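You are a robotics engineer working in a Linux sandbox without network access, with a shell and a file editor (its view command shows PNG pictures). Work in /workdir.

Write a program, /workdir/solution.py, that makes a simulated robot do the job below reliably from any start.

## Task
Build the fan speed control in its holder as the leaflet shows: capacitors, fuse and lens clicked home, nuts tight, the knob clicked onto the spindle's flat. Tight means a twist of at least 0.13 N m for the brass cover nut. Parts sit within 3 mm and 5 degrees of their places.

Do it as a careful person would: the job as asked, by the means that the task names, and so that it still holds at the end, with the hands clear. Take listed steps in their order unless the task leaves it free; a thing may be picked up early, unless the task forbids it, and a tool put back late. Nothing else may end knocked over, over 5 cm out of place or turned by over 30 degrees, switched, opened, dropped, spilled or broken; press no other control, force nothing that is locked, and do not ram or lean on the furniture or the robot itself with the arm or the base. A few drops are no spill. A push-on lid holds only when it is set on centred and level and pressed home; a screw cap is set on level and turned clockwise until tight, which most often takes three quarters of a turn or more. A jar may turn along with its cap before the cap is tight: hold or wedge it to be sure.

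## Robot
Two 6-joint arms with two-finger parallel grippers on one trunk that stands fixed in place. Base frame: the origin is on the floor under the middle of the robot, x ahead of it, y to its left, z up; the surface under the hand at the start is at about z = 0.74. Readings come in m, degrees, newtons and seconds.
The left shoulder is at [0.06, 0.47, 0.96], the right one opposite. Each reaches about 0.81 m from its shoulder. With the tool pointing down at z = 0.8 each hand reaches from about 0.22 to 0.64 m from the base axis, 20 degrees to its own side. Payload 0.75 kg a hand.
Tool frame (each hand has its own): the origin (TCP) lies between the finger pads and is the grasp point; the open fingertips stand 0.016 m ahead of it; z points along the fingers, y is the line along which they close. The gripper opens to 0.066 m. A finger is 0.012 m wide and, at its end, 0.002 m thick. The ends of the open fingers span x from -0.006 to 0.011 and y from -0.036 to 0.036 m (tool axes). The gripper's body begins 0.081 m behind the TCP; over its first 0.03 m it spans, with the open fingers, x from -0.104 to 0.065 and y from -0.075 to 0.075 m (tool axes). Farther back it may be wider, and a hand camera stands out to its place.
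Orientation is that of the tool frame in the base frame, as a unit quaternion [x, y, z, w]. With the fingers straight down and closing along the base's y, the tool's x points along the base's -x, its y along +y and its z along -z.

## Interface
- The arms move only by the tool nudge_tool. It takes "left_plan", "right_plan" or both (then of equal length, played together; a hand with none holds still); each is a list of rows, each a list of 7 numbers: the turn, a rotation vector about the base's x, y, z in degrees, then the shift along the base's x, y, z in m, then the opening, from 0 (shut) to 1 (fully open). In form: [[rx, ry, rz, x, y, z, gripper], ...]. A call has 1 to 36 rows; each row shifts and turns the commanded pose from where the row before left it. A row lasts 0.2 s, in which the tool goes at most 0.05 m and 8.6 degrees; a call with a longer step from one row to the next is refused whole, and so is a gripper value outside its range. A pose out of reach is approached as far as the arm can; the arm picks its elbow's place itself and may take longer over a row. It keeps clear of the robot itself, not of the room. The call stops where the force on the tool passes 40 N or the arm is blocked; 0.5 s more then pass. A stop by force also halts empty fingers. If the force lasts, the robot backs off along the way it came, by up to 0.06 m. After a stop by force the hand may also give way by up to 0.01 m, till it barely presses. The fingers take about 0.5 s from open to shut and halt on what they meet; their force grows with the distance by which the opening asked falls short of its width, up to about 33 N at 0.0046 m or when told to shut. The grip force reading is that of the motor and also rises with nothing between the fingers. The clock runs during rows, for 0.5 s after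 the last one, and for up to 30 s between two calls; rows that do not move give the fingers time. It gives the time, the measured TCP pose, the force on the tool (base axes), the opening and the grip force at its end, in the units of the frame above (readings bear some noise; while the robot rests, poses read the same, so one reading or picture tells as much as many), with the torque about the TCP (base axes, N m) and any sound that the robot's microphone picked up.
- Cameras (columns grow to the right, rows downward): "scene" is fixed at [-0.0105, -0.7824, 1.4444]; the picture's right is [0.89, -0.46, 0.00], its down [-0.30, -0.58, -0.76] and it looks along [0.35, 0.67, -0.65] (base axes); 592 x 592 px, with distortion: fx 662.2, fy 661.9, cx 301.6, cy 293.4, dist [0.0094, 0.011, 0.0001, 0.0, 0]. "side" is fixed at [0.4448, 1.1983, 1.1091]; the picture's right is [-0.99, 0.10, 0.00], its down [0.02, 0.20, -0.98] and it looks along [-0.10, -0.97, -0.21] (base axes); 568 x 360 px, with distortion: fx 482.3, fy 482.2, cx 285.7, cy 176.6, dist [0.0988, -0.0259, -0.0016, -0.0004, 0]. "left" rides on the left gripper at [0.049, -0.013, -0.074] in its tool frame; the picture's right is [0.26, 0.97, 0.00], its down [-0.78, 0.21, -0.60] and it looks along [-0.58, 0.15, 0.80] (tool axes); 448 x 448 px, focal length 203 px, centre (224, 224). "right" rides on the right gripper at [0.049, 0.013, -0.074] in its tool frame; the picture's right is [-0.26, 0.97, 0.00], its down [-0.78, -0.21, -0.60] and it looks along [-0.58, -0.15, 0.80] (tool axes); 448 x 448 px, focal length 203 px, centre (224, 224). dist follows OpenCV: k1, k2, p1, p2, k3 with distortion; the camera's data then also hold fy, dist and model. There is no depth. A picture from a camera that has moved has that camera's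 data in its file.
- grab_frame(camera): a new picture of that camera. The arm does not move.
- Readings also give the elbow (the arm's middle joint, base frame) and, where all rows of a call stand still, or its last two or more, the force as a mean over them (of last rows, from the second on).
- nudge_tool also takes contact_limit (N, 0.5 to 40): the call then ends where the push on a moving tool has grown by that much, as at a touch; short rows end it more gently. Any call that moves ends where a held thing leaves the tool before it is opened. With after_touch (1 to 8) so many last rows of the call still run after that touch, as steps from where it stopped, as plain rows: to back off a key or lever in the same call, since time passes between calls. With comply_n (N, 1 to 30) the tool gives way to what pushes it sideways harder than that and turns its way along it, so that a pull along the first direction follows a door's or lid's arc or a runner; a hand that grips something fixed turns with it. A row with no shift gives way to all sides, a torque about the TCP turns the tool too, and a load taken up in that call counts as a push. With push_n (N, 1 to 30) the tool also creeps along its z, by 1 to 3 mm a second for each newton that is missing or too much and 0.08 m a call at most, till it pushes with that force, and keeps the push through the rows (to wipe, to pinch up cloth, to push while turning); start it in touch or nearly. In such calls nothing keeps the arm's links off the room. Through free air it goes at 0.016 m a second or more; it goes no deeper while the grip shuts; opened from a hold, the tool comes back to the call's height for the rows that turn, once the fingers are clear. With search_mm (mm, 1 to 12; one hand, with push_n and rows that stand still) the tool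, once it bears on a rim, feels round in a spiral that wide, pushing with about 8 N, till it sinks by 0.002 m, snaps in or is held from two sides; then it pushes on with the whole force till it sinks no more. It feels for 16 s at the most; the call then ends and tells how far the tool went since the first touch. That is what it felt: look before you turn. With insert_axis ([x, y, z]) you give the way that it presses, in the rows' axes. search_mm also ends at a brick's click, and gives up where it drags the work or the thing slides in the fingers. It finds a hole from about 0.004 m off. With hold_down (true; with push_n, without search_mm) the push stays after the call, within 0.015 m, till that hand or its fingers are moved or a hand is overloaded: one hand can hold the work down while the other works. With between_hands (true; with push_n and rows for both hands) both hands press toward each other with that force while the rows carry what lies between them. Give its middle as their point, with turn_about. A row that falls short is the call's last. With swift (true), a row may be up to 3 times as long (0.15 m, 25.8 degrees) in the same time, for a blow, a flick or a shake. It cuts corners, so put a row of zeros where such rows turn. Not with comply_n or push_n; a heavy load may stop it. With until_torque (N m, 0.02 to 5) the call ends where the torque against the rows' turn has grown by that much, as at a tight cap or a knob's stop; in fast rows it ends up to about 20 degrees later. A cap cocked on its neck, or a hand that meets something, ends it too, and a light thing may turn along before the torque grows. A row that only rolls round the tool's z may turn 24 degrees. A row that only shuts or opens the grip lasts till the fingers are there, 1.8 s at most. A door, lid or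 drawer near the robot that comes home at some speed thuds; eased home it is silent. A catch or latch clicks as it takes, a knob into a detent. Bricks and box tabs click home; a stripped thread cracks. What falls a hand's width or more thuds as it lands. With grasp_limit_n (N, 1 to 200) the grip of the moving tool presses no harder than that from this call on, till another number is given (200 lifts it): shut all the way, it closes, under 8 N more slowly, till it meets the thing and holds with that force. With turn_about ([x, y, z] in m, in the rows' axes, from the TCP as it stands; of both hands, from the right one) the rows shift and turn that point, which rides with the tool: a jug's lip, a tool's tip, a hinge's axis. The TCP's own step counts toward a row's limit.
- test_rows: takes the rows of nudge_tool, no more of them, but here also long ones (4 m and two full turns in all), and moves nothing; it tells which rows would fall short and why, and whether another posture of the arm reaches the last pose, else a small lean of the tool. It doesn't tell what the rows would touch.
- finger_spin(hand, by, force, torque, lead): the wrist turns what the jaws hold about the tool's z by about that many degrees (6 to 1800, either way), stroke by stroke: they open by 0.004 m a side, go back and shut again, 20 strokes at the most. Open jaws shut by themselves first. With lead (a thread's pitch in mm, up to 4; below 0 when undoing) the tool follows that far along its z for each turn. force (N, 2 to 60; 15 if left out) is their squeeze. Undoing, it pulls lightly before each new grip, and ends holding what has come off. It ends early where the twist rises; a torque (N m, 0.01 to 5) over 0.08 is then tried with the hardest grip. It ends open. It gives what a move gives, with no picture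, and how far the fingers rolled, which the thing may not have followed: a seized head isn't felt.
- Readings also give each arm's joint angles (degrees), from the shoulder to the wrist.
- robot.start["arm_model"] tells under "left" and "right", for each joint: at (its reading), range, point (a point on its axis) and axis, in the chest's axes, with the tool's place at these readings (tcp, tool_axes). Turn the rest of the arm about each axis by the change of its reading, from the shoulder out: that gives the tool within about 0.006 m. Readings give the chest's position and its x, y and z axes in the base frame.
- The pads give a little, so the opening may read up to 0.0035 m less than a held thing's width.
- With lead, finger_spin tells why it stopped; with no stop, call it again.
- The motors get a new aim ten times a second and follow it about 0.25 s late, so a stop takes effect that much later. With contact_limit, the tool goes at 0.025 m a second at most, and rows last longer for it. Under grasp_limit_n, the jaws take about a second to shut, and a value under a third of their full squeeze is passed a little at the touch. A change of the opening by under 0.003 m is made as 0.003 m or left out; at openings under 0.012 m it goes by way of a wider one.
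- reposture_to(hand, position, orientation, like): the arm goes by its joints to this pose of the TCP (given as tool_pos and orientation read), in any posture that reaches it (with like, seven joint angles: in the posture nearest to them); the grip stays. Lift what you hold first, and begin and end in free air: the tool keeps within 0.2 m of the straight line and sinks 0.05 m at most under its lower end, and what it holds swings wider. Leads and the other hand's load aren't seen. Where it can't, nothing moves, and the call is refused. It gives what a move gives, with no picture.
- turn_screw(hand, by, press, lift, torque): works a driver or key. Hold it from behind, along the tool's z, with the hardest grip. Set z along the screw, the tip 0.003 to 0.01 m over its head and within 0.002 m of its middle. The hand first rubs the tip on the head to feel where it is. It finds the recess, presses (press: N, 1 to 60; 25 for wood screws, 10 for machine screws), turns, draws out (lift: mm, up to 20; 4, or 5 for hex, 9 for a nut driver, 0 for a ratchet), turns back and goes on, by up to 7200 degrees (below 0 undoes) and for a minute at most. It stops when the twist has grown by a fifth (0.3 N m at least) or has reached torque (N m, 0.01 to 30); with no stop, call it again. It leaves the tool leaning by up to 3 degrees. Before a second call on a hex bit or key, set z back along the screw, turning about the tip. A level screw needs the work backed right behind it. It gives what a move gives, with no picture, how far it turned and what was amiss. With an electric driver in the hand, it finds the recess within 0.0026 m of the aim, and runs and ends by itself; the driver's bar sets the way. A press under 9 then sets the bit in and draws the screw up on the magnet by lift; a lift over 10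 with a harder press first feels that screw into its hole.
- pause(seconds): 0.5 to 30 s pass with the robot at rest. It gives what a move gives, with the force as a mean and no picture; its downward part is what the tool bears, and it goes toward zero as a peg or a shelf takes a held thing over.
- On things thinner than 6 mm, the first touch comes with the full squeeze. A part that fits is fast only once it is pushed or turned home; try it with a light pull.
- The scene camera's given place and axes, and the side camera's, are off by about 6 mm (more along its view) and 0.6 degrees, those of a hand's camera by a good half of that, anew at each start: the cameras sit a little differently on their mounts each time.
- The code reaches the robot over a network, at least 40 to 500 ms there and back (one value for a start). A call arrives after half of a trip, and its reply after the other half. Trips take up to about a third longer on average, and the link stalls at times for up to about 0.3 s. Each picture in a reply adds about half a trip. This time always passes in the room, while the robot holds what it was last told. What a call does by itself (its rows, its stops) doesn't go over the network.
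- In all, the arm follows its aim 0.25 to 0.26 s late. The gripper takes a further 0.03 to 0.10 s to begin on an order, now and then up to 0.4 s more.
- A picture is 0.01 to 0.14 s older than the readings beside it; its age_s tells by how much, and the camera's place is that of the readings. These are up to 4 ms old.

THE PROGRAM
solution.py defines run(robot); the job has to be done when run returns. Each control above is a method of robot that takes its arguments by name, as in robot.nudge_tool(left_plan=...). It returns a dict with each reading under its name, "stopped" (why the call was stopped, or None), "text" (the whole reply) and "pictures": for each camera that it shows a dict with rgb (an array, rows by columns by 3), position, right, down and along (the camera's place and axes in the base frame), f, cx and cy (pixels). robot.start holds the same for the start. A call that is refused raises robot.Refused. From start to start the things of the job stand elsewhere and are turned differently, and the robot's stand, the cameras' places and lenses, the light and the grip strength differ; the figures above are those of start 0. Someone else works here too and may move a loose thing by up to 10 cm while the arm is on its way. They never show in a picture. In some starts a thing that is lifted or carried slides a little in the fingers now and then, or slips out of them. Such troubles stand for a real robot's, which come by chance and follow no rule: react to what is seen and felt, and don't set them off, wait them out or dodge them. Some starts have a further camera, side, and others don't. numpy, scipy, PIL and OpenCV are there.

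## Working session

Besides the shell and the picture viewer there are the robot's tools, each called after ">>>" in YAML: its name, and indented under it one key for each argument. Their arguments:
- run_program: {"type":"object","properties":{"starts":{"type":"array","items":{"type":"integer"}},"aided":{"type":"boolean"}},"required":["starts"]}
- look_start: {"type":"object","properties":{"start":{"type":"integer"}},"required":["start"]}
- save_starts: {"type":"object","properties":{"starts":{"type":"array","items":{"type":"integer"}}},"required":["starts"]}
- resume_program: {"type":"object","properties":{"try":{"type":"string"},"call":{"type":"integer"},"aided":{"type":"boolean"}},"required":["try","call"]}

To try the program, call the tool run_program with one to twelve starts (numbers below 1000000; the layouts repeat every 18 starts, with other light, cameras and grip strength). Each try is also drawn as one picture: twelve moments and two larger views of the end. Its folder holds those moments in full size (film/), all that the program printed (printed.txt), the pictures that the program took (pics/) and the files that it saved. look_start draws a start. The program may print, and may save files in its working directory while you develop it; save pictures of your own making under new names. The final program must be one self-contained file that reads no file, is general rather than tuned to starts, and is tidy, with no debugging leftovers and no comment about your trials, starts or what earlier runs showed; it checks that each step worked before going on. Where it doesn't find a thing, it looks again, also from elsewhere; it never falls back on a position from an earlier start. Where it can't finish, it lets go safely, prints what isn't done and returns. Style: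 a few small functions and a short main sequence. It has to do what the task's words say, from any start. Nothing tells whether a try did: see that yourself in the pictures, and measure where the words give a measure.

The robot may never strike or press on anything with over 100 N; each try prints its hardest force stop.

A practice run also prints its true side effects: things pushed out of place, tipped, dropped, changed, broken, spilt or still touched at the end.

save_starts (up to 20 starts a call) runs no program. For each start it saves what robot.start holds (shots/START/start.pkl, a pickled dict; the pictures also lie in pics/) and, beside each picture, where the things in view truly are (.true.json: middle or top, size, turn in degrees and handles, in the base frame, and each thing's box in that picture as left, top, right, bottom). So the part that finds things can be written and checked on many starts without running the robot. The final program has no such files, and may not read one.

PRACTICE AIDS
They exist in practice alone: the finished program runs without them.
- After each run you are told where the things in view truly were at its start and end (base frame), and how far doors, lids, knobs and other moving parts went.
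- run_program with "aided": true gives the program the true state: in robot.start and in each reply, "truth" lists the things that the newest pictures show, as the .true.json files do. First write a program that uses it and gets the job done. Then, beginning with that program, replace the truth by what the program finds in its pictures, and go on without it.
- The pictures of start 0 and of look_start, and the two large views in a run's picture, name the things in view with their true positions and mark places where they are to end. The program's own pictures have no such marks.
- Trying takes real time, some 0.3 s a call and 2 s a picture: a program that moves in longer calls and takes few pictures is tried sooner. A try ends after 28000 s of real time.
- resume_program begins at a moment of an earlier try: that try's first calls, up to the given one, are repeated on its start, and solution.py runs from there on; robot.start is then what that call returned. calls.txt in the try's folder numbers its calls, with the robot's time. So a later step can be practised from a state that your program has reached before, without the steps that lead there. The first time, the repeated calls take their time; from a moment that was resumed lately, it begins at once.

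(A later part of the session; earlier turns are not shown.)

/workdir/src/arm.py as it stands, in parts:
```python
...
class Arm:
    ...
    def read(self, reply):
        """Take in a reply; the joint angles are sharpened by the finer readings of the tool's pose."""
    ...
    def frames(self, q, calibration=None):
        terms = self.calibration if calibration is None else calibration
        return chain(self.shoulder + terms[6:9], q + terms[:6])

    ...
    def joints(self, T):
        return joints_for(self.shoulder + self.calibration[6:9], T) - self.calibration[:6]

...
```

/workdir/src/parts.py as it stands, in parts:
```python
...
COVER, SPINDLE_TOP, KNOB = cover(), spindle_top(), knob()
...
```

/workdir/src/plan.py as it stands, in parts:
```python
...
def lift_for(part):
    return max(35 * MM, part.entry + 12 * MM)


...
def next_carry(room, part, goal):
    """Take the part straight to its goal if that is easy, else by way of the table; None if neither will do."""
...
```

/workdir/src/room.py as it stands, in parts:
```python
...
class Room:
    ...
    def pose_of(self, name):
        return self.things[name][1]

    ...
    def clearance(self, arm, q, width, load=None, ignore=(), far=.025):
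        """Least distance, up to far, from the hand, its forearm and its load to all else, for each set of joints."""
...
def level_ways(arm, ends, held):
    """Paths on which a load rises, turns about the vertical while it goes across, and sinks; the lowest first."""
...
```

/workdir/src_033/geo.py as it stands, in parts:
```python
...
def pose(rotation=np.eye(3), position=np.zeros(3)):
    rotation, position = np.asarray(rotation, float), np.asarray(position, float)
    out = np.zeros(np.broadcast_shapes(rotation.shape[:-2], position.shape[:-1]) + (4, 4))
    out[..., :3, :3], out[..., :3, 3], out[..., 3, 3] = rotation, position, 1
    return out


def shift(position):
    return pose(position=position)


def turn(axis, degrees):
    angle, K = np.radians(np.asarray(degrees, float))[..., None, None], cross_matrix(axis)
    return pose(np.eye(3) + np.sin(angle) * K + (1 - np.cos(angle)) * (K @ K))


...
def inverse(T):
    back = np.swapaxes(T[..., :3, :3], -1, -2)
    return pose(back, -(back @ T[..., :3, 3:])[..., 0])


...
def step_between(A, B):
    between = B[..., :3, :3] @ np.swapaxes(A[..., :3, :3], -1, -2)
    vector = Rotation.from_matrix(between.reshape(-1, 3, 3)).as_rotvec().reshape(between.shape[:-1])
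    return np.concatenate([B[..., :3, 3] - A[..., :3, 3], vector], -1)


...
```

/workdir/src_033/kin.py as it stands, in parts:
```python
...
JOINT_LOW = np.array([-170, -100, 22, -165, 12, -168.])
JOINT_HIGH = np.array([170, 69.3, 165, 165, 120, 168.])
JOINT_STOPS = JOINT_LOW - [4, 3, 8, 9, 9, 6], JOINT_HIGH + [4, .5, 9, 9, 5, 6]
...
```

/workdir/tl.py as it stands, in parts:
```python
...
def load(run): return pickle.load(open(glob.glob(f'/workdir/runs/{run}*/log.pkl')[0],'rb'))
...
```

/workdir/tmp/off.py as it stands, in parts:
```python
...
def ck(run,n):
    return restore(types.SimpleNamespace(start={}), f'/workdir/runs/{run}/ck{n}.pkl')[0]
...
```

```bash
cd /workdir; cat src/find.py; cat tmp/t3.py; cat tmp/off.py; cat dev.py
```

```text
# ---------------------------------------------------------------- finding the parts

RANDOM = np.random.default_rng(0)


def map_furniture(room, views):
    """Find the table's outline, the leaflet and the parts board."""
    base = room.pose_of('base')
    green = cv2.morphologyEx(np.uint8(chart(views, [TABLE], TABLE_Z)[..., 0] > .4), cv2.MORPH_OPEN, np.ones((4, 4)))
    outline = cv2.approxPolyDP(cv2.convexHull(cv2.findNonZero(green)), 1, True)[:, 0]
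    top = cv2.fillConvexPoly(0 * green, cv2.convexHull(outline), 1)
    room.inland = cv2.distanceTransform(np.pad(top, 1), cv2.DIST_L2, 5)[1:-1, 1:-1] * CHART_STEP
    yaw = np.degrees(np.arctan2(base[1, 0], base[0, 0]))
    ahead, across = np.moveaxis((CHART - base[:2, 3]) @ base[:2, :2], -1, 0)
    behind = (ahead > .03) * np.exp(-(across / .7) ** 2)
    guess, _ = spot(room.prepare(views), LEAFLET_FOOT, (TABLE,), TABLE_Z, yaw + np.arange(-8, 9), behind)
    leaflet = refine(views, LEAFLET, guess, spread((6, 8, .3), (.1, .1, 1)), (9, 6, 4, 2)).pose
    table = Shape([Solid([(*CHART[i, j] / MM, z) for j, i in outline for z in (-30, -4)], TABLE, 999)])
    room.things.update(leaflet=(LEAFLET, leaflet), wall=(WALL, leaflet), table=(table, shift(TABLE_Z * Z)))
    guess, match = spot(room.prepare(views), TRAY, (WOOD,), TRAY_Z, range(-90, 90, 3), top)
    fits = [refine(views, TRAY, guess @ turn(Z, half), spread((5, 5, 1), (.2, .2, 2)), (7, 4, 2, 1.5)) for half in (0, 180)]
    if match > .25:
        room.things['tray'] = (TRAY, max(fits, key=lambda fit: fit.share).pose)


def colour_evidence(views, part):
    """For each view and paint of the part, a picture that is above 0 for that paint and below 0 against it."""
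    evidence = []
    for view in views:
        strange, maps = view.strangeness(), {}
        for paint in set(part.shape.patches[2]) - {BARE}:
            like = np.maximum(view.likeness(paint), .5 * strange) - .35
            maps[paint] = np.where(view.unexplained(paint) > 0, like, np.minimum(like, .5 * strange) - .1).astype(np.float32)
        evidence.append(maps)
    return evidence


def colour_match(views, evidence, part, poses):
    """For each pose, how much of the part's surface shows its paints, beside a part of its mean size that all does."""
    points, normals, paints = part.shape.patches
    placed, gain = apply(poses, points), 0
    weights = np.where((paints == STEEL) & (part.paint != STEEL), .4, 1)
    for view, maps in zip(views, evidence):
        eye = unit(apply(inverse(poses), view.camera[:3, 3][None])[:, 0] - part.shape.middle)
        areas, pixels = np.maximum(eye @ normals.T, 0) * weights, view.project(placed)
        areas *= view.inside(pixels)
        for paint, picture in maps.items():
            gain = gain + (areas[:, paints == paint] * sample(picture, pixels[:, paints == paint])).sum(1)
    return gain / (len(views) * .65 * (np.linalg.norm(normals, axis=1) @ weights) / 4)


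def rough_poses(views, evidence, part, poses, count, level):
    """Move the poses about, level or freely, till they match the colours; gives the best few and their matches."""
    poses, middle = poses @ shift(part.shape.middle), shift(-part.shape.middle)
    size = np.linalg.norm(part.shape.high - part.shape.middle)
    scale = np.r_[[3 * MM + size / 10] * 2, np.array([3 * MM, .15, .15]) * (not level), .15]
    for shrink in np.geomspace(1, .15, 10):
        steps = RANDOM.normal(size=(len(poses), 8 + 200 // len(poses), 6)) * scale * shrink
        steps[:, 0] = 0
        turns = Rotation.from_rotvec(steps[..., 3:].reshape(-1, 3)).as_matrix().reshape(steps.shape[:2] + (3, 3))
        trials = pose(turns @ poses[:, None, :3, :3], poses[:, None, :3, 3] + steps[..., :3])
        lowest = (trials[..., 2, :3] @ (part.shape.corners - part.shape.middle).T).min(-1) + trials[..., 2, 3]
        trials[..., 2, 3] += np.maximum(TABLE_Z - MM - lowest, 0)
        scores = colour_match(views, evidence, part, trials.reshape(-1, 4, 4) @ middle).reshape(trials.shape[:2])
        poses, scores = trials[np.arange(len(poses)), scores.argmax(1)], scores.max(1)
        keep = distinct(part, poses, scores)[:max(count, int(len(poses) * .7))]
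        poses, scores = poses[keep], scores[keep]
    return poses[:count] @ middle, scores[:count]


def resting_poses(room, part, rest, place):
    """The part at rest, turned all ways, with its first solid above the place and on whatever is there."""
    below = [thing for name, thing in room.things.items() if name in ('tray', 'base', 'contact disc', 'cover') and name != part.name]
    eye = np.r_[place[:2], 1]
    depths = cast(below, eye, unit(np.array([(x, y, -.25) for x, y in product((-4 * MM, 0, 4 * MM), repeat=2)])))[0]
    T = part.resting(rest, np.r_[0, 0, max(1 - np.median(depths), TABLE_Z)])
    return shift(eye - Z) @ turn(Z, np.arange(0, 360, 20)) @ shift(-apply(T, part.shape.middles[0]) * [1, 1, 0]) @ T


def distinct(part, poses, scores):
    """Indices of the poses, best first, without those that are turned nearly like a better one."""
    keep = []
    for k in np.argsort(-scores):
        if not keep or turn_apart(part.look_alikes, poses[k], poses[keep]).min() > 18:
            keep.append(k)
    return keep


def turn_apart(twins, T, others):
    """Degrees between a pose and others, at the twin that is nearest."""
    traces = np.einsum('tij,...ij->...t', (T @ twins)[:, :3, :3], others[..., :3, :3])
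    return np.degrees(np.arccos(np.clip((traces.max(-1) - 1) / 2, -1, 1)))


def views_of(views, point, count):
    """The views that show the point best."""
    def merit(view):
        eye = view.camera[:3, 3]
        distance, ((depth,), (paint,)) = np.linalg.norm(point - eye), cast(view.hiders, eye, unit(point - eye)[None])
        hidden = paint in (FINGER, BACKDROP) and depth < distance + 10 * MM
        return (view.inside(view.project(point), 15) and not hidden) / distance
    return [view for view in sorted(views, key=merit, reverse=True)[:count] if merit(view)]


def candidates(room, views, part):
    """Where the views show something like the part: (match, pose), best first."""
    room.prepare(views, part.name)
    size = np.sqrt(np.prod(np.sort(part.shape.high - part.shape.low)[1:])) / CHART_STEP / 3
    peaks = []
    for height in (TABLE_Z, TRAY_Z, BASE_Z):
        top = min(apply(part.resting(part.rests[0], height * Z), part.shape.solids[0].corners)[:, 2].max(), height + .04)
        like = chart(views, [part.paint], .7 * top + .3 * height)[..., 0] * (room.inland > 0)
        score = cv2.GaussianBlur(like, (0, 0), size) - .7 * cv2.GaussianBlur(like, (0, 0), 2.5 * size)
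        peaks += [(score[i, j], *CHART[i, j], height) for i, j in np.argwhere((score == cv2.dilate(score, np.ones((7, 7)))) & (score > .02))]
    found, places = [], []
    for score, *place in sorted(peaks, reverse=True):
        near = views_of(views, np.array(place), 4)
        if near and len(found) < 4 and score > .35 * max(peaks)[0] and all(np.linalg.norm(np.subtract(place, other)[:2]) > .018 for other in places):
            starts = np.concatenate([resting_poses(room, part, rest, place) for rest in part.rests[:2]])
            poses, scores = rough_poses(near, colour_evidence(near, part), part, starts, 1, True)
            found.append((scores[0], poses[0]))
            places.append(place)
    return sorted(found, key=lambda find: -find[0])


def line_evidence(views, part, T):
    """How well the part's thin lines (pins, pointer) stand out where this pose shows them; below 0 if they don't."""
    total = 0.
    for view, (start, end) in product(views, part.lines):
        points, eye = apply(T, np.linspace(start, end, 6)), view.camera[:3, 3]
        pixels, distance = view.project(points), np.linalg.norm(points - eye, axis=1)
        scale = view.focal / distance.mean()
        across = unit(pixels[-1] - pixels[0]) @ [[0, 1], [-1, 0]] * scale * MM
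        seen = view.inside(pixels) & (cast(view.hiders + [(part.shape, T)], eye, view.rays(pixels))[0] > distance - 2.5 * MM)
        profile = np.sqrt(sample(view.rgb, pixels[:, None] + np.arange(-3, 3.1, .5)[:, None] * across))
        if seen.sum() > 2:
            profile = profile[seen].mean(0)
            ridge = np.minimum(*[np.linalg.norm(profile[4:9] - flank, axis=1) for flank in (profile[:5], profile[8:])]).max()
            total += (min(ridge, 3) - .8) * np.linalg.norm(pixels[-1] - pixels[0]) / np.linalg.norm(end - start) / 1500
    return total


def off_place(room, part, T):
    """How far this pose of the part is from its place: to the side and upward in m, and turned in degrees."""
    home = room.pose_of('base') @ part.place
    way = apply(T, part.shape.middle) - apply(home, part.shape.middle)
    tilt = np.degrees(np.arccos(np.clip((part.twins[:, 2, 2] * T[2, 2]).max(), -1, 1)))
    return np.linalg.norm(way[:2]), way[2], tilt if part.round else turn_apart(part.twins, T, home)


def unrest(room, part, T):
    """A penalty for a pose that floats, sinks into something, leans on nothing or is an unusual one to rest in."""
    if off_place(room, part, T)[0] < 4 * MM:
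        return 0
    points = apply(T, part.shape.skin_points)
    gaps = [points[:, 2].min() - TABLE_Z] + [shape.distance(apply(inverse(U), points)).min()
                                             for name, (shape, U) in room.things.items() if name not in (part.name, 'table')]
    first, second = np.sort(gaps)[:2] / MM
    lean = min(np.linalg.norm((part.twins[:, :3, :3] @ T[2, :3]) - rest[2, :3], axis=1).min() for rest in part.rests)
    unusual = min(abs(T[2, 2] - part.rests[0][2, 2]), 1.5) * (part.paint != COIL)
    return min(.03 * max(abs(first) - 1, 0), .2) + min(lean, .1) * (.3 + (second > 3)) + .05 * unusual


def fit_part(room, views, part, guess):
    """The pose near the guess that best matches edges and colours in the views, and how well it does."""
    evidence, place = colour_evidence(room.prepare(views, part.name), part), apply(guess, part.shape.middles[0])
    level, free, reaches = spread((4, 4, .5), (.5, .5, 12)), spread(4, 12), (7, 5, 3, 2, 1.5)
    fits, middle = [], shift(part.shape.middles[0])
    if off_place(room, part, guess)[0] < 4 * MM:
        fits.append(refine(views, part.shape, guess, free, reaches))
    for rest in part.rests:
        poses = rough_poses(views, evidence, part, resting_poses(room, part, rest, place), 2, True)[0]
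        fits += [refine(views, part.shape, T, level, reaches) for T in poses]
    leans = pose(Rotation.from_rotvec(RANDOM.normal(size=(54, 3)) * [.5, .5, 0]).as_matrix(), place + 3 * MM * Z) @ shift(-place)
    starts = leans @ np.tile(resting_poses(room, part, part.rests[0], place), (3, 1, 1))
    fits += [refine(views, part.shape, T, free, reaches) for T in rough_poses(views, evidence, part, starts, 5, False)[0]]
    if part.pointed:
        pointed = [max(fit.pose @ turn(Z, np.arange(0, 360, 8)), key=lambda T: line_evidence(views, part, T)) for fit in fits]
        fits = [refine(views, part.shape, T, free if k else level, reaches[1:]) for k, T in enumerate(pointed)]
    length = np.median([fit.length for fit in fits]) + 2
    match = lambda fit: colour_match(views, evidence, part, fit.pose[None])[0]
    merit = lambda fit: ((fit.share - .3) * fit.length / length + .3 * match(fit) - unrest(room, part, fit.pose)
                         + .03 * line_evidence(views, part, fit.pose))
    best = max(fits, key=merit)
    if len(part.twins) > 1:
        others = [best.pose @ middle @ turn(axis, 180) @ inverse(middle) for axis in (X, Y)]
    elif part.pointed:
        others = []
    else:
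        others = best.pose @ middle @ turn(Z, np.arange(20, 360, 20)) @ inverse(middle)
        others = others[np.argsort(-colour_match(views, evidence, part, others))[:6]]
    prior = free if unrest(room, part, best.pose) > .02 else level
    best = max([best] + [refine(views, part.shape, T, prior, reaches[1:]) for T in others], key=merit)
    return best.pose, best.share, match(best)


def find_among(room, views, part, leeway):
    """Poses at which the views show the part, best first; only those whose colours match within the leeway of the best."""
    found = candidates(room, views, part)
    fits = [fit_part(room, views_of(views, apply(T, part.shape.middle), 4) or views, part, T)
            for match, T in found if match > max(found[0][0] - leeway, 0)]
    report('find', part.name, [(round(float(f[1]), 2), round(float(f[2]), 2)) for f in fits])
    return [T for T, share, match in sorted(fits, key=lambda fit: -fit[1] - .5 * fit[2]) if share > .33 and match > .1]


def nearest_arm(room, point):
    return min(room.arms, key=lambda arm: np.linalg.norm(point - arm.shoulder))


def beside(room, part, within):
    """The names of the things that come this near the part, nearest first."""
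    points = apply(room.pose_of(part.name), part.shape.skin_points)
    gaps = {name: shape.distance(apply(inverse(T), points)).min() for name, (shape, T) in room.things.items() if name != part.name}
    return sorted((name for name in gaps if gaps[name] < within), key=gaps.get)


def loose_beside(room, part, within):
    return [other for name in beside(room, part, within) for other in PARTS if other.name == name and name not in room.fitted]


def see_neighbours(room, views, part):
    """Correct the poses of what lies round the part by these close views of it."""
    for name in beside(room, part, 35 * MM):
        if name == 'tray' or name in {other.name for other in PARTS} - room.fitted:
            shape, T = room.things[name]
            fit = refine(room.prepare(views, name), shape, T, spread((3, 3, .05), (.01, .01, 1.5)), (9, 6, 4, 2, 1.5))
            report('neighbour', name, fit.share, fit.length, mmdeg(step_between(T, fit.pose)))
            if fit.share > .45:
                room.things[name] = (shape, fit.pose)


def inspect(room, part, least_share=.33):
    """Look at the part from close by and from three sides; False if it isn't where it was."""
    guess, views = room.pose_of(part.name), []
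    middle, size = apply(guess, part.shape.middle), np.linalg.norm(part.shape.high - part.shape.middle)
    for extra in (.02, 0, 0):
        arm = nearest_arm(room, middle)
        arm.opening = 0 if arm.load else FULL_WIDTH
        view = look_at(room, arm, middle, .115 + size * .8 + extra, views, -.3)
        views += [view] if view else []
    if not views:
        return False
    T, share, match = fit_part(room, views, part, guess)
    if np.linalg.norm(apply(T, part.shape.middle) - middle) > 8 * MM:
        T, share, match = max([(T, share, match), fit_part(room, views, part, T)], key=lambda fit: fit[1])
    report('inspect', part.name, len(views), share, match, views=views, part=part, T=T)
    if share < least_share or match < .13 and off_place(room, part, T)[0] > 4 * MM:
        return False
    sunk = TABLE_Z - apply(T, part.shape.corners)[:, 2].min()
    room.things[part.name] = (part.shape, shift(max(sunk, 0) * Z) @ T)
    see_neighbours(room, views, part)
    return True


def search(room, part, views):
    """Inspect what looks like the part in these views, till it is found."""
    for T in find_among(room, views, part, .5):
        room.things[part.name] = (part.shape, T)
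        if inspect(room, part):
            return True
        del room.things[part.name]
    return False


def locate(room, part):
    """Make sure where the part is: look where it was, then round about, then all over the table."""
    if part.name in room.things:
        if inspect(room, part, .42):
            return
        middle = apply(room.things.pop(part.name)[1], part.shape.middle) * [1, 1, 0] + TRAY_Z * Z
        with room.careful():
            views = [look_at(room, nearest_arm(room, middle + step), middle + step, .22)
                     for step in .06 * np.array([-X, Y, X, -Y])]
        if search(room, part, [view for view in views if view]):
            return
    with room.careful():
        views = survey(room, room.arms[0]) + survey(room, room.arms[1])
    if not search(room, part, views):
        raise Setback(f'the {part.name} is not to be seen')


def cover_strays(room, arm, view=None):
    """Whether the loose cover, which is large enough to run into, shows elsewhere than it is thought to be."""
    if 'cover' in room.fitted or 'cover' not in room.things or room.false_alarms > 1:
        return False
    view = view or arm.look()
    view.expect([*room.things.values(), *room.loads], BACKDROP)
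    table, cream = (view.likeness(paint)[1::4, 1::4] > .5 for paint in (TABLE, CREAM))
    wrong = (view.expected == TABLE) & cream | (view.expected == CREAM) & table
    return cv2.erode(np.uint8(wrong), np.ones((5, 5)), borderValue=0).sum() > 10


def look_out(room, arm, view=None):
    if cover_strays(room, arm, view):
        raise Setback('the cover is not where it was')


def follow_cover(room, arm):
    """Rise well above where the cover may be, and find it anew."""
    before = room.pose_of('cover')
    arm.glide(shift(max(TABLE_Z + .1 - arm.tool[2, 3], 0) * Z) @ arm.tool, .3)
    locate(room, COVER)
    room.false_alarms += np.linalg.norm(step_between(before, room.pose_of('cover')) * [1, 1, 1, .1, .1, .1]) < 8 * MM
exec(open('tmp/off.py').read())
import glob, time, json
def report(*a, **k): pass
KEY={'blue capacitor':'blue film','yellow capacitor':'yellow film','red capacitor':'red film','fuse':'fuse','contact disc':'disc','spindle':'spindle','spring':'spring','cover':'cream','near nut':'nut','far nut':'nut','lens':'lens','knob':'knob'}
class Fake:
    def __init__(s,k): s.start=pickle.load(open(f'/workdir/shots/{k}/start.pkl','rb'))
def layout(k,rng):
    room=Room(Fake(k)); tr=json.load(open(f'/workdir/shots/{k%18}/pics/000_scene.true.json'))['things']
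    get=lambda n:[t for t in tr if n in t['name']]
    b=get('control base')[0]['centre']; room.things['base']=(FIXTURE,shift([*b[:2],BASE_Z]))
    l=get('leaflet')
    if l: l=l[0]['centre']; room.things['leaflet']=(LEAFLET,shift([l[0]-.062,l[1],.74]))
    room.things['wall']=(WALL,shift([b[0]+.09,0,.74]))
    t=get('board')[0]; room.things['tray']=(TRAY,shift([*t['centre'][:2],TRAY_Z])@turn(Z,t['yaw']+90))
    g=CHART; room.inland=np.minimum(g[...,0]-b[0]+.17,np.minimum(g[...,1]-b[1]+.55,.55-g[...,1]))
    for p in PARTS:
        ts=get(KEY[p.name])
        if len(ts)<=(p.name=='far nut'): continue
        t=ts[p.name=='far nut']
        z=.752 if t['foot_top_z'][0]>.749 else .74
        rest=p.rests[0] if (t['tilt']>60)==(p.rests[0][2,2]<.5) or len(p.rests)==1 else p.rests[1]
        yaw=t['yaw']+90+180*rng.integers(2) if p.name=='cover' else rng.uniform(0,360)
        c=np.r_[t['centre'][:2],z]
        for n in range(300):
            T=p.resting(turn(Z,yaw)@rest,c+np.r_[rng.normal(size=2)*n*1e-4,0])
            if min(sh.distance(apply(inverse(U)@T,p.shape.skin_points)).min() for sh,U in room.things.values())>-2e-4: break
        room.things[p.name]=(p.shape,T)
    return room
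def go(room, arm, T):
    q=arm.joints(T); ok=room.route(arm,q) is not None; arm.q=q; return '' if ok else ' NOROUTE'
def simulate(room):
    B=room.pose_of('base'); print(B[:2,3])
    for a in room.arms: a.q=a.joints(hand_pose([.26,.42*a.sign,1.02],-15*a.sign))
    for p in PARTS:
        if p.name in room.things:
            t=time.time(); out=[]
            for n in range(5):
                riders=lying_on(room,p); q=p
                c=None if riders else next_carry(room,p,B@p.place)
                if c is None:
                    for q in riders or [p,*loose_beside(room,p,.025)]:
                        c=any_carry(room,q)
                        if c: break
                    else: out.append('FAIL'); break
                    out.append('ASIDE '+q.name)
                a=c.arm; a.opening=max(c.opening,.045); r=go(room,a,c.pick@shift(-BACK_OFF*Z))
                a.q=a.joints(shift(lift_for(q)*Z)@c.pick); a.load=(q.shape,inverse(c.grasp)); a.width=c.width; del room.things[q.name]
                try: target=c.target if c.target is not None else free_stop(room,a,q)
                except Setback: out.append('NOSTOP'); a.load=None; break
                r+=go(room,a,shift((q.entry+.0245 if c.last else .025)*Z)@target@c.grasp)
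                if c.last and n<1 and '-s' in sys.argv:
                    try: free_stop(room,a,q)
                    except Setback: r+=' nostop'
                a.load=None; a.q=a.joints(target@c.grasp@shift(-BACK_OFF*Z))
                out.append(f'{c.arm.side[0]} w{c.width*1e3:.0f}+{(c.opening-c.width)*1e3:.0f} [{describe(c.pick)}]>[{describe(target@c.grasp)}]'+(' q12=%.0f,%.0f lean%.1f'%(*c.arm.joints(target@c.grasp)[1:3],np.degrees(np.arccos(min(abs(target[2,2]),1)))) if c.last else '')+r)
                room.things[q.name]=(q.shape,target)
                if c.last: break
            else: out.append('FAIL')
            room.things[p.name]=(p.shape,B@p.place)
            if p in NUTS:
                try: out+=['sweep %s %d %s q2=%.0f'%(a.side[0],len(tools)*5,describe(tools[0]),a.joints(tools)[:,2].min()) for a,tools in (sweep_for(room,p,.004,30),sweep_for(room,p,.0165,10))]
                except Setback: out.append('FAIL sweep')
            print(p.name[:8].ljust(8),'%.1fs'%(time.time()-t),' | '.join(out),flush=True)
        room.things[p.name]=(p.shape,B@p.place); room.fitted.add(p.name)
for arg in sys.argv[1:]:
    if arg[0]=='-': continue
    print('==',arg,end=' ')
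    if '_' in arg:
        n=[l.split()[2] for l in open(f'runs/{arg}/printed.txt') if 'CK' in l and 'known' in l][0]
        simulate(ck(arg,n))
    else: simulate(layout(int(arg),np.random.default_rng(int(arg))))
import sys, types
src=open('/workdir/solution.py').read()
exec(src)
from tl import grid, gam, up
BY={p.name:p for p in PARTS}
def ck(run,n):
    return restore(types.SimpleNamespace(start={}), f'/workdir/runs/{run}/ck{n}.pkl')[0]
def topview(room, fn='/workdir/tmp/a.png', extra=(), c=(.5,0), half=.3, px=900):
    g=np.linspace(half,-half,px); P=np.dstack([*np.meshgrid(g+c[0],g+c[1],indexing='ij'),np.full((px,px),.74)]).reshape(-1,3)
    eye=np.r_[c,30.]
    d,p=cast([t for n,t in room.things.items() if n not in ('wall',)]+list(extra),eye,unit(P-eye))
    pal=np.array([(90,130,90),(200,160,100),(90,60,50),(30,120,60),(220,30,30),(230,200,30),(30,60,220),(250,250,250),(190,150,50),(150,150,160),(20,20,20),(240,230,190),(70,70,70),(200,200,200),(0,0,0)],np.uint8)
    cv2.imwrite(fn,pal[p].reshape(px,px,3)[...,::-1])


import pickle, time, traceback, re, os
np.set_printoptions(suppress=True, linewidth=200, precision=2)
LOG = []
QUIET = {'sight', 'survey', 'close', 'mount'}
NV = [0]
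def _vd(view):
    if not hasattr(view, 'file'):
        NV[0] += 1; view.file = os.path.abspath('v%d.png' % NV[0]); cv2.imwrite(view.file, view.picture['rgb'], [cv2.IMWRITE_PNG_COMPRESSION, 1])
    return dict(pic={k: v for k, v in view.picture.items() if k != 'rgb'}, file=view.file, camera=view.camera, colour=view.table_colour, hand=view.hand, truth=view.truth)
class Abort(Exception): pass
COUNT = {}
def report(*words, view=None, views=None, part=None, **data):
    if words[0] not in QUIET: print('%5.0f' % CLOCK[0], *[round(float(w), 2) if isinstance(w, (float, np.floating)) else w for w in words], flush=True)
    if words[0] in ('SETBACK', 'carry', 'aside'):
        key = (words[0], len(ROOM[0].fitted)); COUNT[key] = COUNT.get(key, 0) + 1
        if COUNT[key] > (9 if words[0] == 'carry' else 5) or CLOCK[0] > 6000: raise Abort(key)
    if view is not None or data or views or words[0] == 'SETBACK':
        entry = dict(kind='report', new=1, tag=words[0], words=words, t=CLOCK[0], **data)
        if view is not None: entry.update(_vd(view))
        if views: entry.update(views=[_vd(v) for v in views])
        if ROOM: entry.update(things={n: T for n, (s, T) in ROOM[0].things.items()})
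        if part: entry.update(part=part.name)
        LOG.append(entry)
CLOCK, TRUTH, ROOM, REPLY = [0.], [None], [], [None]
MOUNT0 = {}
_View_init, _look, _read, _Arm_init, _Room_init = View.__init__, Arm.look, Arm.read, Arm.__init__, Room.__init__
def _vi(self, picture, *a):
    _View_init(self, picture, *a); self.picture = picture
View.__init__ = _vi
def _ri(self, robot):
    _Room_init(self, robot); ROOM[:] = [self]
Room.__init__ = _ri
_KEYS = set()
class _Spy:
    def __init__(s, robot): s._r = robot
    def __getattr__(s, n):
        f = getattr(s._r, n)
        if not callable(f) or isinstance(f, type): return f
        def g(**k):
            r = f(**k); NCALL[0] += 1; CLOCK[0] = r.get('clock', CLOCK[0]) or CLOCK[0]; TRUTH[0] = r.get('truth') or TRUTH[0]; REPLY[0] = r
            for key in set(r) - _KEYS:
                if len(_KEYS) > 15 and not re.search('mean force|joints allow|taken|heard', key): print('   new key', key, str(r[key])[:200] if key not in ('truth', 'pictures') else '')
            _KEYS.update(r)
            heard = [l for l in r['text'].split('\n') if re.search('sound|heard|click|thud|crack', l.lower())]
            if heard: print('%5.0f' % CLOCK[0], 'SOUND', heard)
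            if r.get('stopped'): print('%5.0f' % CLOCK[0], 'STOPPED', r['stopped'])
            return r
        return g
def _ai(self, robot, side):
    _Arm_init(self, _Spy(robot), side); MOUNT0[side] = self.mount; TRUTH[0] = robot.start.get('truth')
Arm.__init__ = _ai
def _lk(self):
    v = _look(self); v.hand = dict(side=self.side, tool=self.tool, width=self.width, q=self.q); v.truth = TRUTH[0]; return v
Arm.look = _lk
def _rd(self, reply):
    _read(self, reply)
    if hasattr(self, 'mount'): LOG.append(dict(kind='move', h=self.side, q=self.q, aim=self.aim, T=self.tool, F=self.force, M=self.torque, w=self.width, t=CLOCK[0]))
Arm.read = _rd
_command = Arm.command
def _cm(self, aims, **o):
    _command(self, aims, **o); LOG[-1].update(aim=self.aim, sent=True, load=self.load is not None)
Arm.command = _cm
def dump(): pickle.dump(LOG, open('log.pkl', 'wb'))
def truth(name, tr=None):
    tr = tr or TRUTH[0] or []; tr = tr['things'] if isinstance(tr, dict) else tr
    return [t for t in tr if name in t['name']]
def describe(T):
    z = T[:3, 2]; return 'h%.0f t%.0f %s' % (np.degrees(np.arctan2(z[1], z[0])), np.degrees(np.arccos(-z[2])), 'top' if T[2, 0] > 0 else 'low')
def mmdeg(step): return step * np.repeat([1e3, 57.3], 3)

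NCALL = [0]
def checkpoint(room, *tag):
    shapes = {n: s.corners for n, (s, T) in room.things.items() if n == 'table'}
    arms = [{k: v for k, v in vars(a).items() if k not in ('robot', 'load')} for a in room.arms]
    loads = [a.load and ([p.name for p in PARTS if p.shape is a.load[0]][0], a.load[1]) for a in room.arms]
    extra = {k: v for k, v in vars(room).items() if k not in ('arms', 'things')}
    pickle.dump(dict(n=NCALL[0], clock=CLOCK[0], poses={n: T for n, (s, T) in room.things.items()}, shapes=shapes, arms=arms, loads=loads, extra=extra, tag=tag), open(f'ck{NCALL[0]}.pkl', 'wb'))
    print('%5.0f' % CLOCK[0], 'CK', NCALL[0], *tag, flush=True)
def restore(robot, path):
    d = pickle.load(open(path, 'rb')); room = Room.__new__(Room); ROOM[:] = [room]
    shapes = dict(base=FIXTURE, tray=TRAY, leaflet=LEAFLET, wall=WALL, stand=STAND, table=Shape([Solid(d['shapes']['table'] / MM, TABLE, 999)]), **{p.name: p.shape for p in PARTS})
    room.things = {n: (shapes[n], T) for n, T in d['poses'].items()}; room.screwed = set(); room.taken_spots, room.false_alarms, room.spindle_turn = [], 0, 0; room.failed_grasps = {p.name: [] for p in PARTS}; vars(room).update(d['extra']); room.arms = []; room.screwed = room.screwed if isinstance(room.screwed, dict) else {n: 2300 for n in room.screwed}
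    for state, load in zip(d['arms'], d['loads']):
        a = Arm.__new__(Arm); vars(a).update(state); a.robot = _Spy(robot); a.load = load and (shapes[load[0]], load[1]); room.arms.append(a)
    NCALL[0], CLOCK[0] = d['n'], d['clock']
    return room, d['tag']
def resumed(robot):
    """The checkpoint that fits the clock of a resumed try."""
    import glob
    clock = robot.start.get('clock') or 0
    if clock < 1: return None
    for path in sorted(glob.glob('/workdir/runs/*/ck*.pkl'), reverse=True):
        d = pickle.load(open(path, 'rb'))
        if abs(d['clock'] - clock) < 1.5 and d['shapes'] and all(np.abs(np.abs(np.array(robot.start[a['side'] + '_joint angles'])[[0, 1, 3, 4, 5, 6]]) - np.abs(a['q'])).max() < 1.5 for a in d['arms']):
            print('resumed', path); return restore(robot, path)
    raise SystemExit('no checkpoint at %s' % clock)
TN={'blue capacitor':'blue film','yellow capacitor':'yellow film','red capacitor':'red film','contact disc':'disc','cover':'cream','near nut':'nut','far nut':'nut'}
def truth_of(part, T):
    t = min(truth(TN.get(part.name, part.name)), key=lambda t: np.linalg.norm(t['centre'] - T[:3, 3]), default=None)
    return t and (t['centre'], t['yaw'], t['tilt'])
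_run, _Room = run, Room
def run(robot):
    global Room, get_to_know
    t0 = time.time(); got = resumed(robot)
    if got: Room, get_to_know = (lambda robot: got[0]), (lambda room: True)
    try: _run(robot)
    except Abort as a: print('ABORT', a)
    except Exception: traceback.print_exc(file=__import__('sys').stdout)
    finally:
        dump(); print('real', time.time() - t0, 'cpu', time.process_time())
    print(' ' * 2500)
```

```bash
cd /workdir; cat > tmp/t5.py <<'E'
import sys
args=sys.argv[1:]; sys.argv=sys.argv[:1]
exec(open('tmp/t3.py').read())
for arg in args:
    n=[l.split()[2] for l in open(f'runs/{arg}/printed.txt') if 'CK' in l and 'done spring' in l][0]
    room=ck(arg,n); p=COVER; B=room.pose_of('base'); print('base',B[:3,3],'cover',room.pose_of('cover')[:3,3])
    for n in range(5):
        c=next_carry(room,p,B@p.place)
        a=c.arm; a.q=a.joints(shift(lift_for(p)*Z)@c.pick); a.load=(p.shape,inverse(c.grasp)); a.width=c.width; del room.things[p.name]
        goal=a.joints(shift((p.entry+.0245 if c.last else .025)*Z)@c.target@c.grasp)
        ends=np.array([a.q,goal]); print(ends.round(1), 'target',c.target[:3,3], lift_for(p), p.entry)
        print('end room',room.clearance(a,ends,a.width,a.load)*1e3)
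        for k,path in enumerate(level_ways(a,ends,a.load[1])):
            P=(a.frames(path)[6]@a.load[1])[:,:3,3]
            cl=room.clearance(a,path,a.width,a.load)
            if c.last: print(k,'h%.0f'%(1e3*(P[:,2].max()-.74)),'min cl %.1f at %d'%(cl.min()*1e3,cl.argmin()),path.min(0).round(),path.max(0).round())
        a.q=goal; a.load=None; room.things[p.name]=(p.shape,c.target)
        if c.last: break
print(JOINT_LOW,JOINT_HIGH,JOINT_STOPS)
E
./py tmp/t5.py 033_start81 033_start99; grep -n "carry cover" -A12 runs/033_start81/printed.txt | cut -c1-170 | head -60
```

```text
base [0.5729 0.078  0.7595] cover [0.6362 0.4395 0.7379]
[[   6.7   52.    53.9  -23.1   66.4 -106.1]
 [ -36.    26.4  104.5   23.6   60.5   55.2]] target [0.459 0.297 0.74 ] 0.036000000000000004 0.024
end room [25. 25.]
[[ -4.5  25.6 110.2 -44.4  61.  -51. ]
 [-48.8  53.2  50.5  33.5  55.4 116.8]] target [0.5729 0.078  0.7595] 0.036000000000000004 0.024
end room [25.     -0.9033]
0 h68 min cl -2.5 at 95 [-50.  21.  35. -44.  38. -55.] [ -5.  61. 110.  49. 120. 117.]
base [0.5727 0.0763 0.7595] cover [0.6358 0.4381 0.7384]
[[   6.7   52.3   53.2  -22.8   67.  -106.4]
 [ -36.    25.9  105.6   23.9   59.7   54.8]] target [0.456 0.297 0.74 ] 0.036000000000000004 0.024
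end room [25. 25.]
[[ -4.3  25.3 111.2 -44.5  60.5 -50.2]
 [-48.8  53.   50.9  33.7  55.  116.5]] target [0.5727 0.0763 0.7595] 0.036000000000000004 0.024
end room [25.     -0.9033]
0 h68 min cl -2.5 at 86 [-50.  21.  38. -45.  37. -54.] [ -4.  60. 111.  50. 118. 117.]
[-170. -100.   22. -165.   12. -168.] [170.   69.3 165.  165.  120.  168. ] (array([-174., -103.,   14., -174.,    3., -174.]), array([174. ,  69.8, 174. , 174. , 125. , 174. ]))
252: 1206 carry cover left 53.6 h-59 t22 top h75 t22 top False
253- 1215 approach cover 0.83 [ 0.13  0.29 -1.66  0.06 -0.09 -0.08]
254- 1220 stroke [ 1.87  2.94 -0.44  0.09 -0.32  0.24]
255- 1223 stroke [-0.13 -0.31  0.48 -0.85 -0.01 -0.27]
256- 1225 gripped 53.4 53.6
257- 1227 load cover 1 [0.47 0.69 0.7 ] [ 0.39  0.12 -0.08 -0.48  0.    0.11]
258- 1252 stroke [ 2.03  1.19 -1.93  0.15 -0.41 -0.23]
259- 1256 stroke [ 0.11 -0.58 -0.14 -0.21  0.18  0.17]
260- 1260 put [-1.29  3.   -0.93  0.66  0.09  0.27]
261- 1276 inspect cover 3 0.73 0.4
262- 1276 off cover 250.09 -19.16 104.74
263: 1276 carry cover left 53.6 h-105 t38 top h0 t38 top True
264- 1288 approach cover 0.7 [-0.51  0.13 -1.74  0.06  0.1  -0.  ]
265- 1293 stroke [ 0.13  1.19 -3.3   0.21  0.22 -0.08]
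266- 1297 stroke [ 1.26  0.82 -0.24 -0.19  0.03 -0.23]
267- 1300 stroke [ 1.75 -0.27  0.68 -0.5   0.07  0.13]
268- 1303 stroke [ 0.39  0.47  0.47 -0.31  0.38 -0.02]
269- 1305 gripped 53.4 53.6
270- 1307 load cover 1 [0.52 0.54 0.54] [ 0.07  0.22  0.17 -0.11  0.   -0.18]
271- 1337 load cover 0 [0.65 0.68 0.68] [-0.01 -0.   -0.    0.   -0.   -0.  ]
272- 1337 assembly 0.0 [0. 0. 0. 0. 0. 0.]
273- 1342 stroke [ 1.19  0.96 -2.59  0.14 -0.12 -0.04]
274- 1345 stroke [ 0.26  0.04  0.99 -0.02  0.02 -0.25]
275- 1345 load cover 0 [0.67 0.69 0.69] [-0.01 -0.   -0.    0.   -0.   -0.  ]
```

```bash
cd /workdir; cat >> tmp/t5.py <<'E'
a.load=(p.shape,inverse(c.grasp)); del room.things[p.name]
for name in list(room.things):
    g=room.clearance(a,goal,a.width,a.load,ignore=[n for n in room.things if n!=name])
    if g<.02: print(name,g*1e3)
arm=a; held=a.load[1]
start, goal = arm.frames(ends)[6] @ held
between = goal[:3, :3] @ start[:3, :3].T
yaw = np.degrees(np.arctan2(between[1, 0] - between[0, 1], between[0, 0] + between[1, 1]))
across, raised = (np.interp(np.arange(116), [0, 8, 107, 115], shares) for shares in ([0, 0, 1, 1], [0, 1, 1, 0]))
leans = Rotation.from_rotvec(np.outer(across, step_between(turn(Z, yaw) @ start, goal)[3:])).as_matrix()
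line = start[:3, 3] + np.outer(across, goal[:3, 3] - start[:3, 3])
for rise, bulge, angle, (k,turned) in product((0, .015,.03), (0, -.04, .04,-.08), (yaw, yaw - np.copysign(360, yaw)),enumerate((across, 2 * across, 2 * across - 1))):
    aside = np.outer(raised * (line[:, 2].max() + rise - line[:, 2]), Z) + np.outer(bulge * np.sin(np.pi * across), X)
    rotations = leans @ turn(Z, angle * turned.clip(0, 1))[:, :3, :3] @ start[:3, :3]
    path = arm.joints(pose(rotations, line + aside) @ inverse(held))
    print(rise,bulge,round(angle),k,path.min(0).round(),path.max(0).round(),np.abs(np.diff(path, axis=0)).max().round())
E
./py tmp/t5.py 033_start81 | tail -n +11
```

```text
blue capacitor [17.8]
spindle [3.7849]
spring [16.]
0 0 105 0 [ -49.   19.   51.  -57.   15. -177.] [ -5.  53. 114.  34.  65. 178.] 355.0
0 0 105 1 [ -49.   14.   51.  -62.    9. -172.] [ -5.  53. 122.  46.  65. 173.] 345.0
0 0 105 2 [ -49.   21.   51.  -49.   20. -176.] [ -5.  53. 110.  34.  65. 177.] 353.0
0 0 -255 0 [-50.  21.  11. -44.  55. -55.] [ -5.  74. 110.  37. 134. 117.] 9.0
0 0 -255 1 [-49.  21.  11. -44.  38. -55.] [ -5.  73. 110.  46. 134. 117.] 10.0
0 0 -255 2 [-50.  21.  11. -44.  55. -70.] [ -5.  74. 110.  37. 133. 117.] 19.0
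0 -0.04 105 0 [ -49.   14.   51.  -62.   12. -177.] [ -5.  53. 121.  35.  65. 177.] 354.0
0 -0.04 105 1 [ -50.   11.   51.  -66.    6. -170.] [ -5.  53. 127.  53.  65. 168.] 338.0
0 -0.04 105 2 [ -49.   21.   51.  -53.   17. -173.] [ -5.  53. 110.  34.  65. 179.] 352.0
0 -0.04 -255 0 [-50.  21.  11. -44.  55. -55.] [ -5.  74. 110.  37. 134. 117.] 12.0
0 -0.04 -255 1 [-50.  21.  35. -44.  38. -55.] [ -5.  61. 110.  49. 120. 117.] 4.0
0 -0.04 -255 2 [-50.  21.  11. -46.  55. -67.] [ -5.  74. 110.  37. 133. 117.] 17.0
0 0.04 105 0 [ -49.   21.   51.  -53.   19. -178.] [ -5.  53. 110.  34.  65. 178.] 356.0
0 0.04 105 1 [ -49.   17.   51.  -58.   12. -175.] [ -5.  53. 116.  41.  65. 174.] 349.0
0 0.04 105 2 [ -49.   21.   51.  -46.   23. -179.] [ -5.  53. 110.  34.  70. 174.] 354.0
0 0.04 -255 0 [-49.  21.  11. -44.  55. -55.] [ -5.  74. 110.  37. 134. 117.] 12.0
0 0.04 -255 1 [-49.  21.  11. -44.  38. -55.] [ -5.  74. 110.  42. 134. 117.] 18.0
0 0.04 -255 2 [-49.  21.  11. -44.  55. -73.] [ -5.  74. 110.  37. 133. 117.] 17.0
0 -0.08 105 0 [ -49.   10.   51.  -67.    8. -173.] [ -5.  53. 128.  38.  65. 179.] 352.0
0 -0.08 105 1 [ -54.    7.   51.  -71.    4. -168.] [ -5.  53. 132.  61.  65. 155.] 324.0
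0 -0.08 105 2 [ -49.   19.   51.  -57.   15. -179.] [ -5.  53. 114.  34.  65. 173.] 352.0
0 -0.08 -255 0 [-52.  21.  11. -44.  55. -55.] [ -5.  73. 110.  37. 132. 117.] 7.0
0 -0.08 -255 1 [-54.  21.  51. -44.  39. -55.] [ -5.  53. 110.  52. 113. 117.] 4.0
0 -0.08 -255 2 [-51.  19.  11. -48.  55. -65.] [ -5.  74. 114.  37. 134. 117.] 21.0
0.015 0 105 0 [ -49.   17.   50.  -54.   18. -177.] [ -5.  53. 113.  34.  67. 179.] 356.0
0.015 0 105 1 [ -49.   12.   50.  -57.   12. -174.] [ -5.  53. 121.  44.  67. 174.] 348.0
0.015 0 105 2 [ -49.   20.   50.  -47.   22. -176.] [ -5.  53. 110.  34.  67. 177.] 353.0
0.015 0 -255 0 [-50.  20.  11. -44.  55. -57.] [ -5.  73. 110.  37. 135. 118.] 15.0
0.015 0 -255 1 [-49.  20.  11. -44.  39. -57.] [ -5.  72. 110.  44. 135. 118.] 12.0
0.015 0 -255 2 [-50.  20.  11. -44.  55. -72.] [ -5.  73. 110.  37. 134. 118.] 17.0
0.015 -0.04 105 0 [ -49.   12.   50.  -57.   14. -178.] [ -5.  53. 121.  34.  67. 178.] 355.0
0.015 -0.04 105 1 [ -50.    9.   50.  -60.    9. -173.] [ -5.  53. 126.  49.  67. 172.] 344.0
0.015 -0.04 105 2 [ -49.   20.   50.  -50.   20. -174.] [ -5.  53. 110.  34.  67. 179.] 353.0
0.015 -0.04 -255 0 [-50.  20.  11. -44.  55. -57.] [ -5.  72. 110.  37. 135. 118.] 8.0
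0.015 -0.04 -255 1 [-50.  20.  34. -44.  39. -57.] [ -5.  60. 110.  47. 122. 118.] 4.0
0.015 -0.04 -255 2 [-50.  20.  11. -45.  55. -69.] [ -5.  73. 110.  37. 135. 118.] 23.0
0.015 0.04 105 0 [ -49.   20.   50.  -51.   22. -178.] [ -5.  53. 110.  34.  67. 178.] 356.0
0.015 0.04 105 1 [ -49.   15.   50.  -55.   15. -175.] [ -5.  53. 116.  39.  67. 175.] 351.0
0.015 0.04 105 2 [ -49.   20.   50.  -45.   25. -179.] [ -5.  53. 110.  34.  71. 175.] 354.0
0.015 0.04 -255 0 [-49.  20.  11. -44.  55. -57.] [ -5.  73. 110.  37. 135. 118.] 16.0
0.015 0.04 -255 1 [-49.  20.  11. -44.  40. -57.] [ -5.  72. 110.  41. 135. 118.] 16.0
0.015 0.04 -255 2 [-49.  20.  11. -44.  55. -75.] [ -5.  73. 110.  37. 134. 118.] 15.0
0.015 -0.08 105 0 [ -49.    8.   50.  -61.   11. -174.] [ -5.  53. 128.  36.  67. 180.] 354.0
0.015 -0.08 105 1 [ -54.    5.   50.  -63.    7. -173.] [ -5.  53. 131.  54.  67. 166.] 339.0
0.015 -0.08 105 2 [ -49.   17.   50.  -54.   17. -179.] [ -5.  53. 113.  34.  67. 174.] 353.0
0.015 -0.08 -255 0 [-52.  20.  11. -44.  55. -57.] [ -5.  72. 110.  37. 134. 118.] 9.0
0.015 -0.08 -255 1 [-54.  20.  50. -44.  40. -57.] [ -5.  53. 110.  50. 115. 118.] 4.0
0.015 -0.08 -255 2 [-51.  17.  11. -47.  55. -67.] [ -5.  73. 113.  37. 135. 118.] 19.0
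0.03 0 105 0 [ -49.   15.   48.  -51.   20. -177.] [ -5.  53. 113.  34.  69. 179.] 356.0
0.03 0 105 1 [ -49.   10.   48.  -54.   14. -175.] [ -5.  53. 120.  42.  69. 175.] 350.0
0.03 0 105 2 [ -49.   18.   48.  -46.   24. -177.] [ -5.  53. 110.  34.  69. 177.] 354.0
0.03 0 -255 0 [-50.  18.  11. -44.  55. -58.] [ -5.  71. 110.  37. 136. 120.] 11.0
0.03 0 -255 1 [-49.  18.  11. -44.  41. -58.] [ -5.  71. 110.  42. 137. 120.] 11.0
0.03 0 -255 2 [-50.  18.  11. -44.  55. -73.] [ -5.  72. 110.  37. 136. 120.] 24.0
0.03 -0.04 105 0 [ -49.   10.   48.  -54.   17. -178.] [ -5.  53. 120.  34.  69. 178.] 356.0
0.03 -0.04 105 1 [ -50.    6.   48.  -55.   12. -174.] [ -5.  53. 125.  45.  69. 174.] 348.0
0.03 -0.04 105 2 [ -49.   18.   48.  -48.   22. -174.] [ -5.  53. 110.  34.  69. 179.] 353.0
0.03 -0.04 -255 0 [-50.  18.  11. -44.  55. -58.] [ -5.  71. 110.  37. 137. 120.] 12.0
0.03 -0.04 -255 1 [-50.  18.  31. -44.  41. -58.] [ -5.  60. 110.  45. 124. 120.] 5.0
0.03 -0.04 -255 2 [-50.  18.  11. -44.  55. -71.] [ -5.  72. 110.  37. 136. 120.] 20.0
0.03 0.04 105 0 [ -49.   18.   48.  -49.   24. -178.] [ -5.  53. 110.  34.  69. 178.] 357.0
0.03 0.04 105 1 [ -49.   13.   48.  -52.   17. -176.] [ -5.  53. 115.  38.  69. 176.] 352.0
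0.03 0.04 105 2 [ -49.   18.   48.  -44.   27. -179.] [ -5.  53. 110.  34.  73. 175.] 354.0
0.03 0.04 -255 0 [-49.  18.  11. -44.  55. -58.] [ -5.  72. 110.  37. 136. 120.] 13.0
0.03 0.04 -255 1 [-49.  18.  11. -44.  42. -58.] [ -5.  71. 110.  40. 137. 120.] 17.0
0.03 0.04 -255 2 [-49.  18.  11. -44.  55. -76.] [ -5.  72. 110.  37. 135. 120.] 15.0
0.03 -0.08 105 0 [ -49.    5.   48.  -56.   14. -175.] [ -5.  53. 127.  34.  69. 180.] 355.0
0.03 -0.08 105 1 [ -54.    3.   48.  -57.   10. -175.] [ -5.  53. 131.  49.  69. 170.] 345.0
0.03 -0.08 105 2 [ -49.   15.   48.  -51.   20. -179.] [ -5.  53. 112.  34.  69. 174.] 353.0
0.03 -0.08 -255 0 [-52.  18.  11. -44.  55. -58.] [ -5.  71. 110.  37. 135. 120.] 9.0
0.03 -0.08 -255 1 [-54.  18.  48. -44.  42. -58.] [ -5.  53. 110.  48. 117. 120.] 4.0
0.03 -0.08 -255 2 [-51.  15.  11. -46.  55. -69.] [ -5.  71. 112.  37. 136. 120.] 17.0
```

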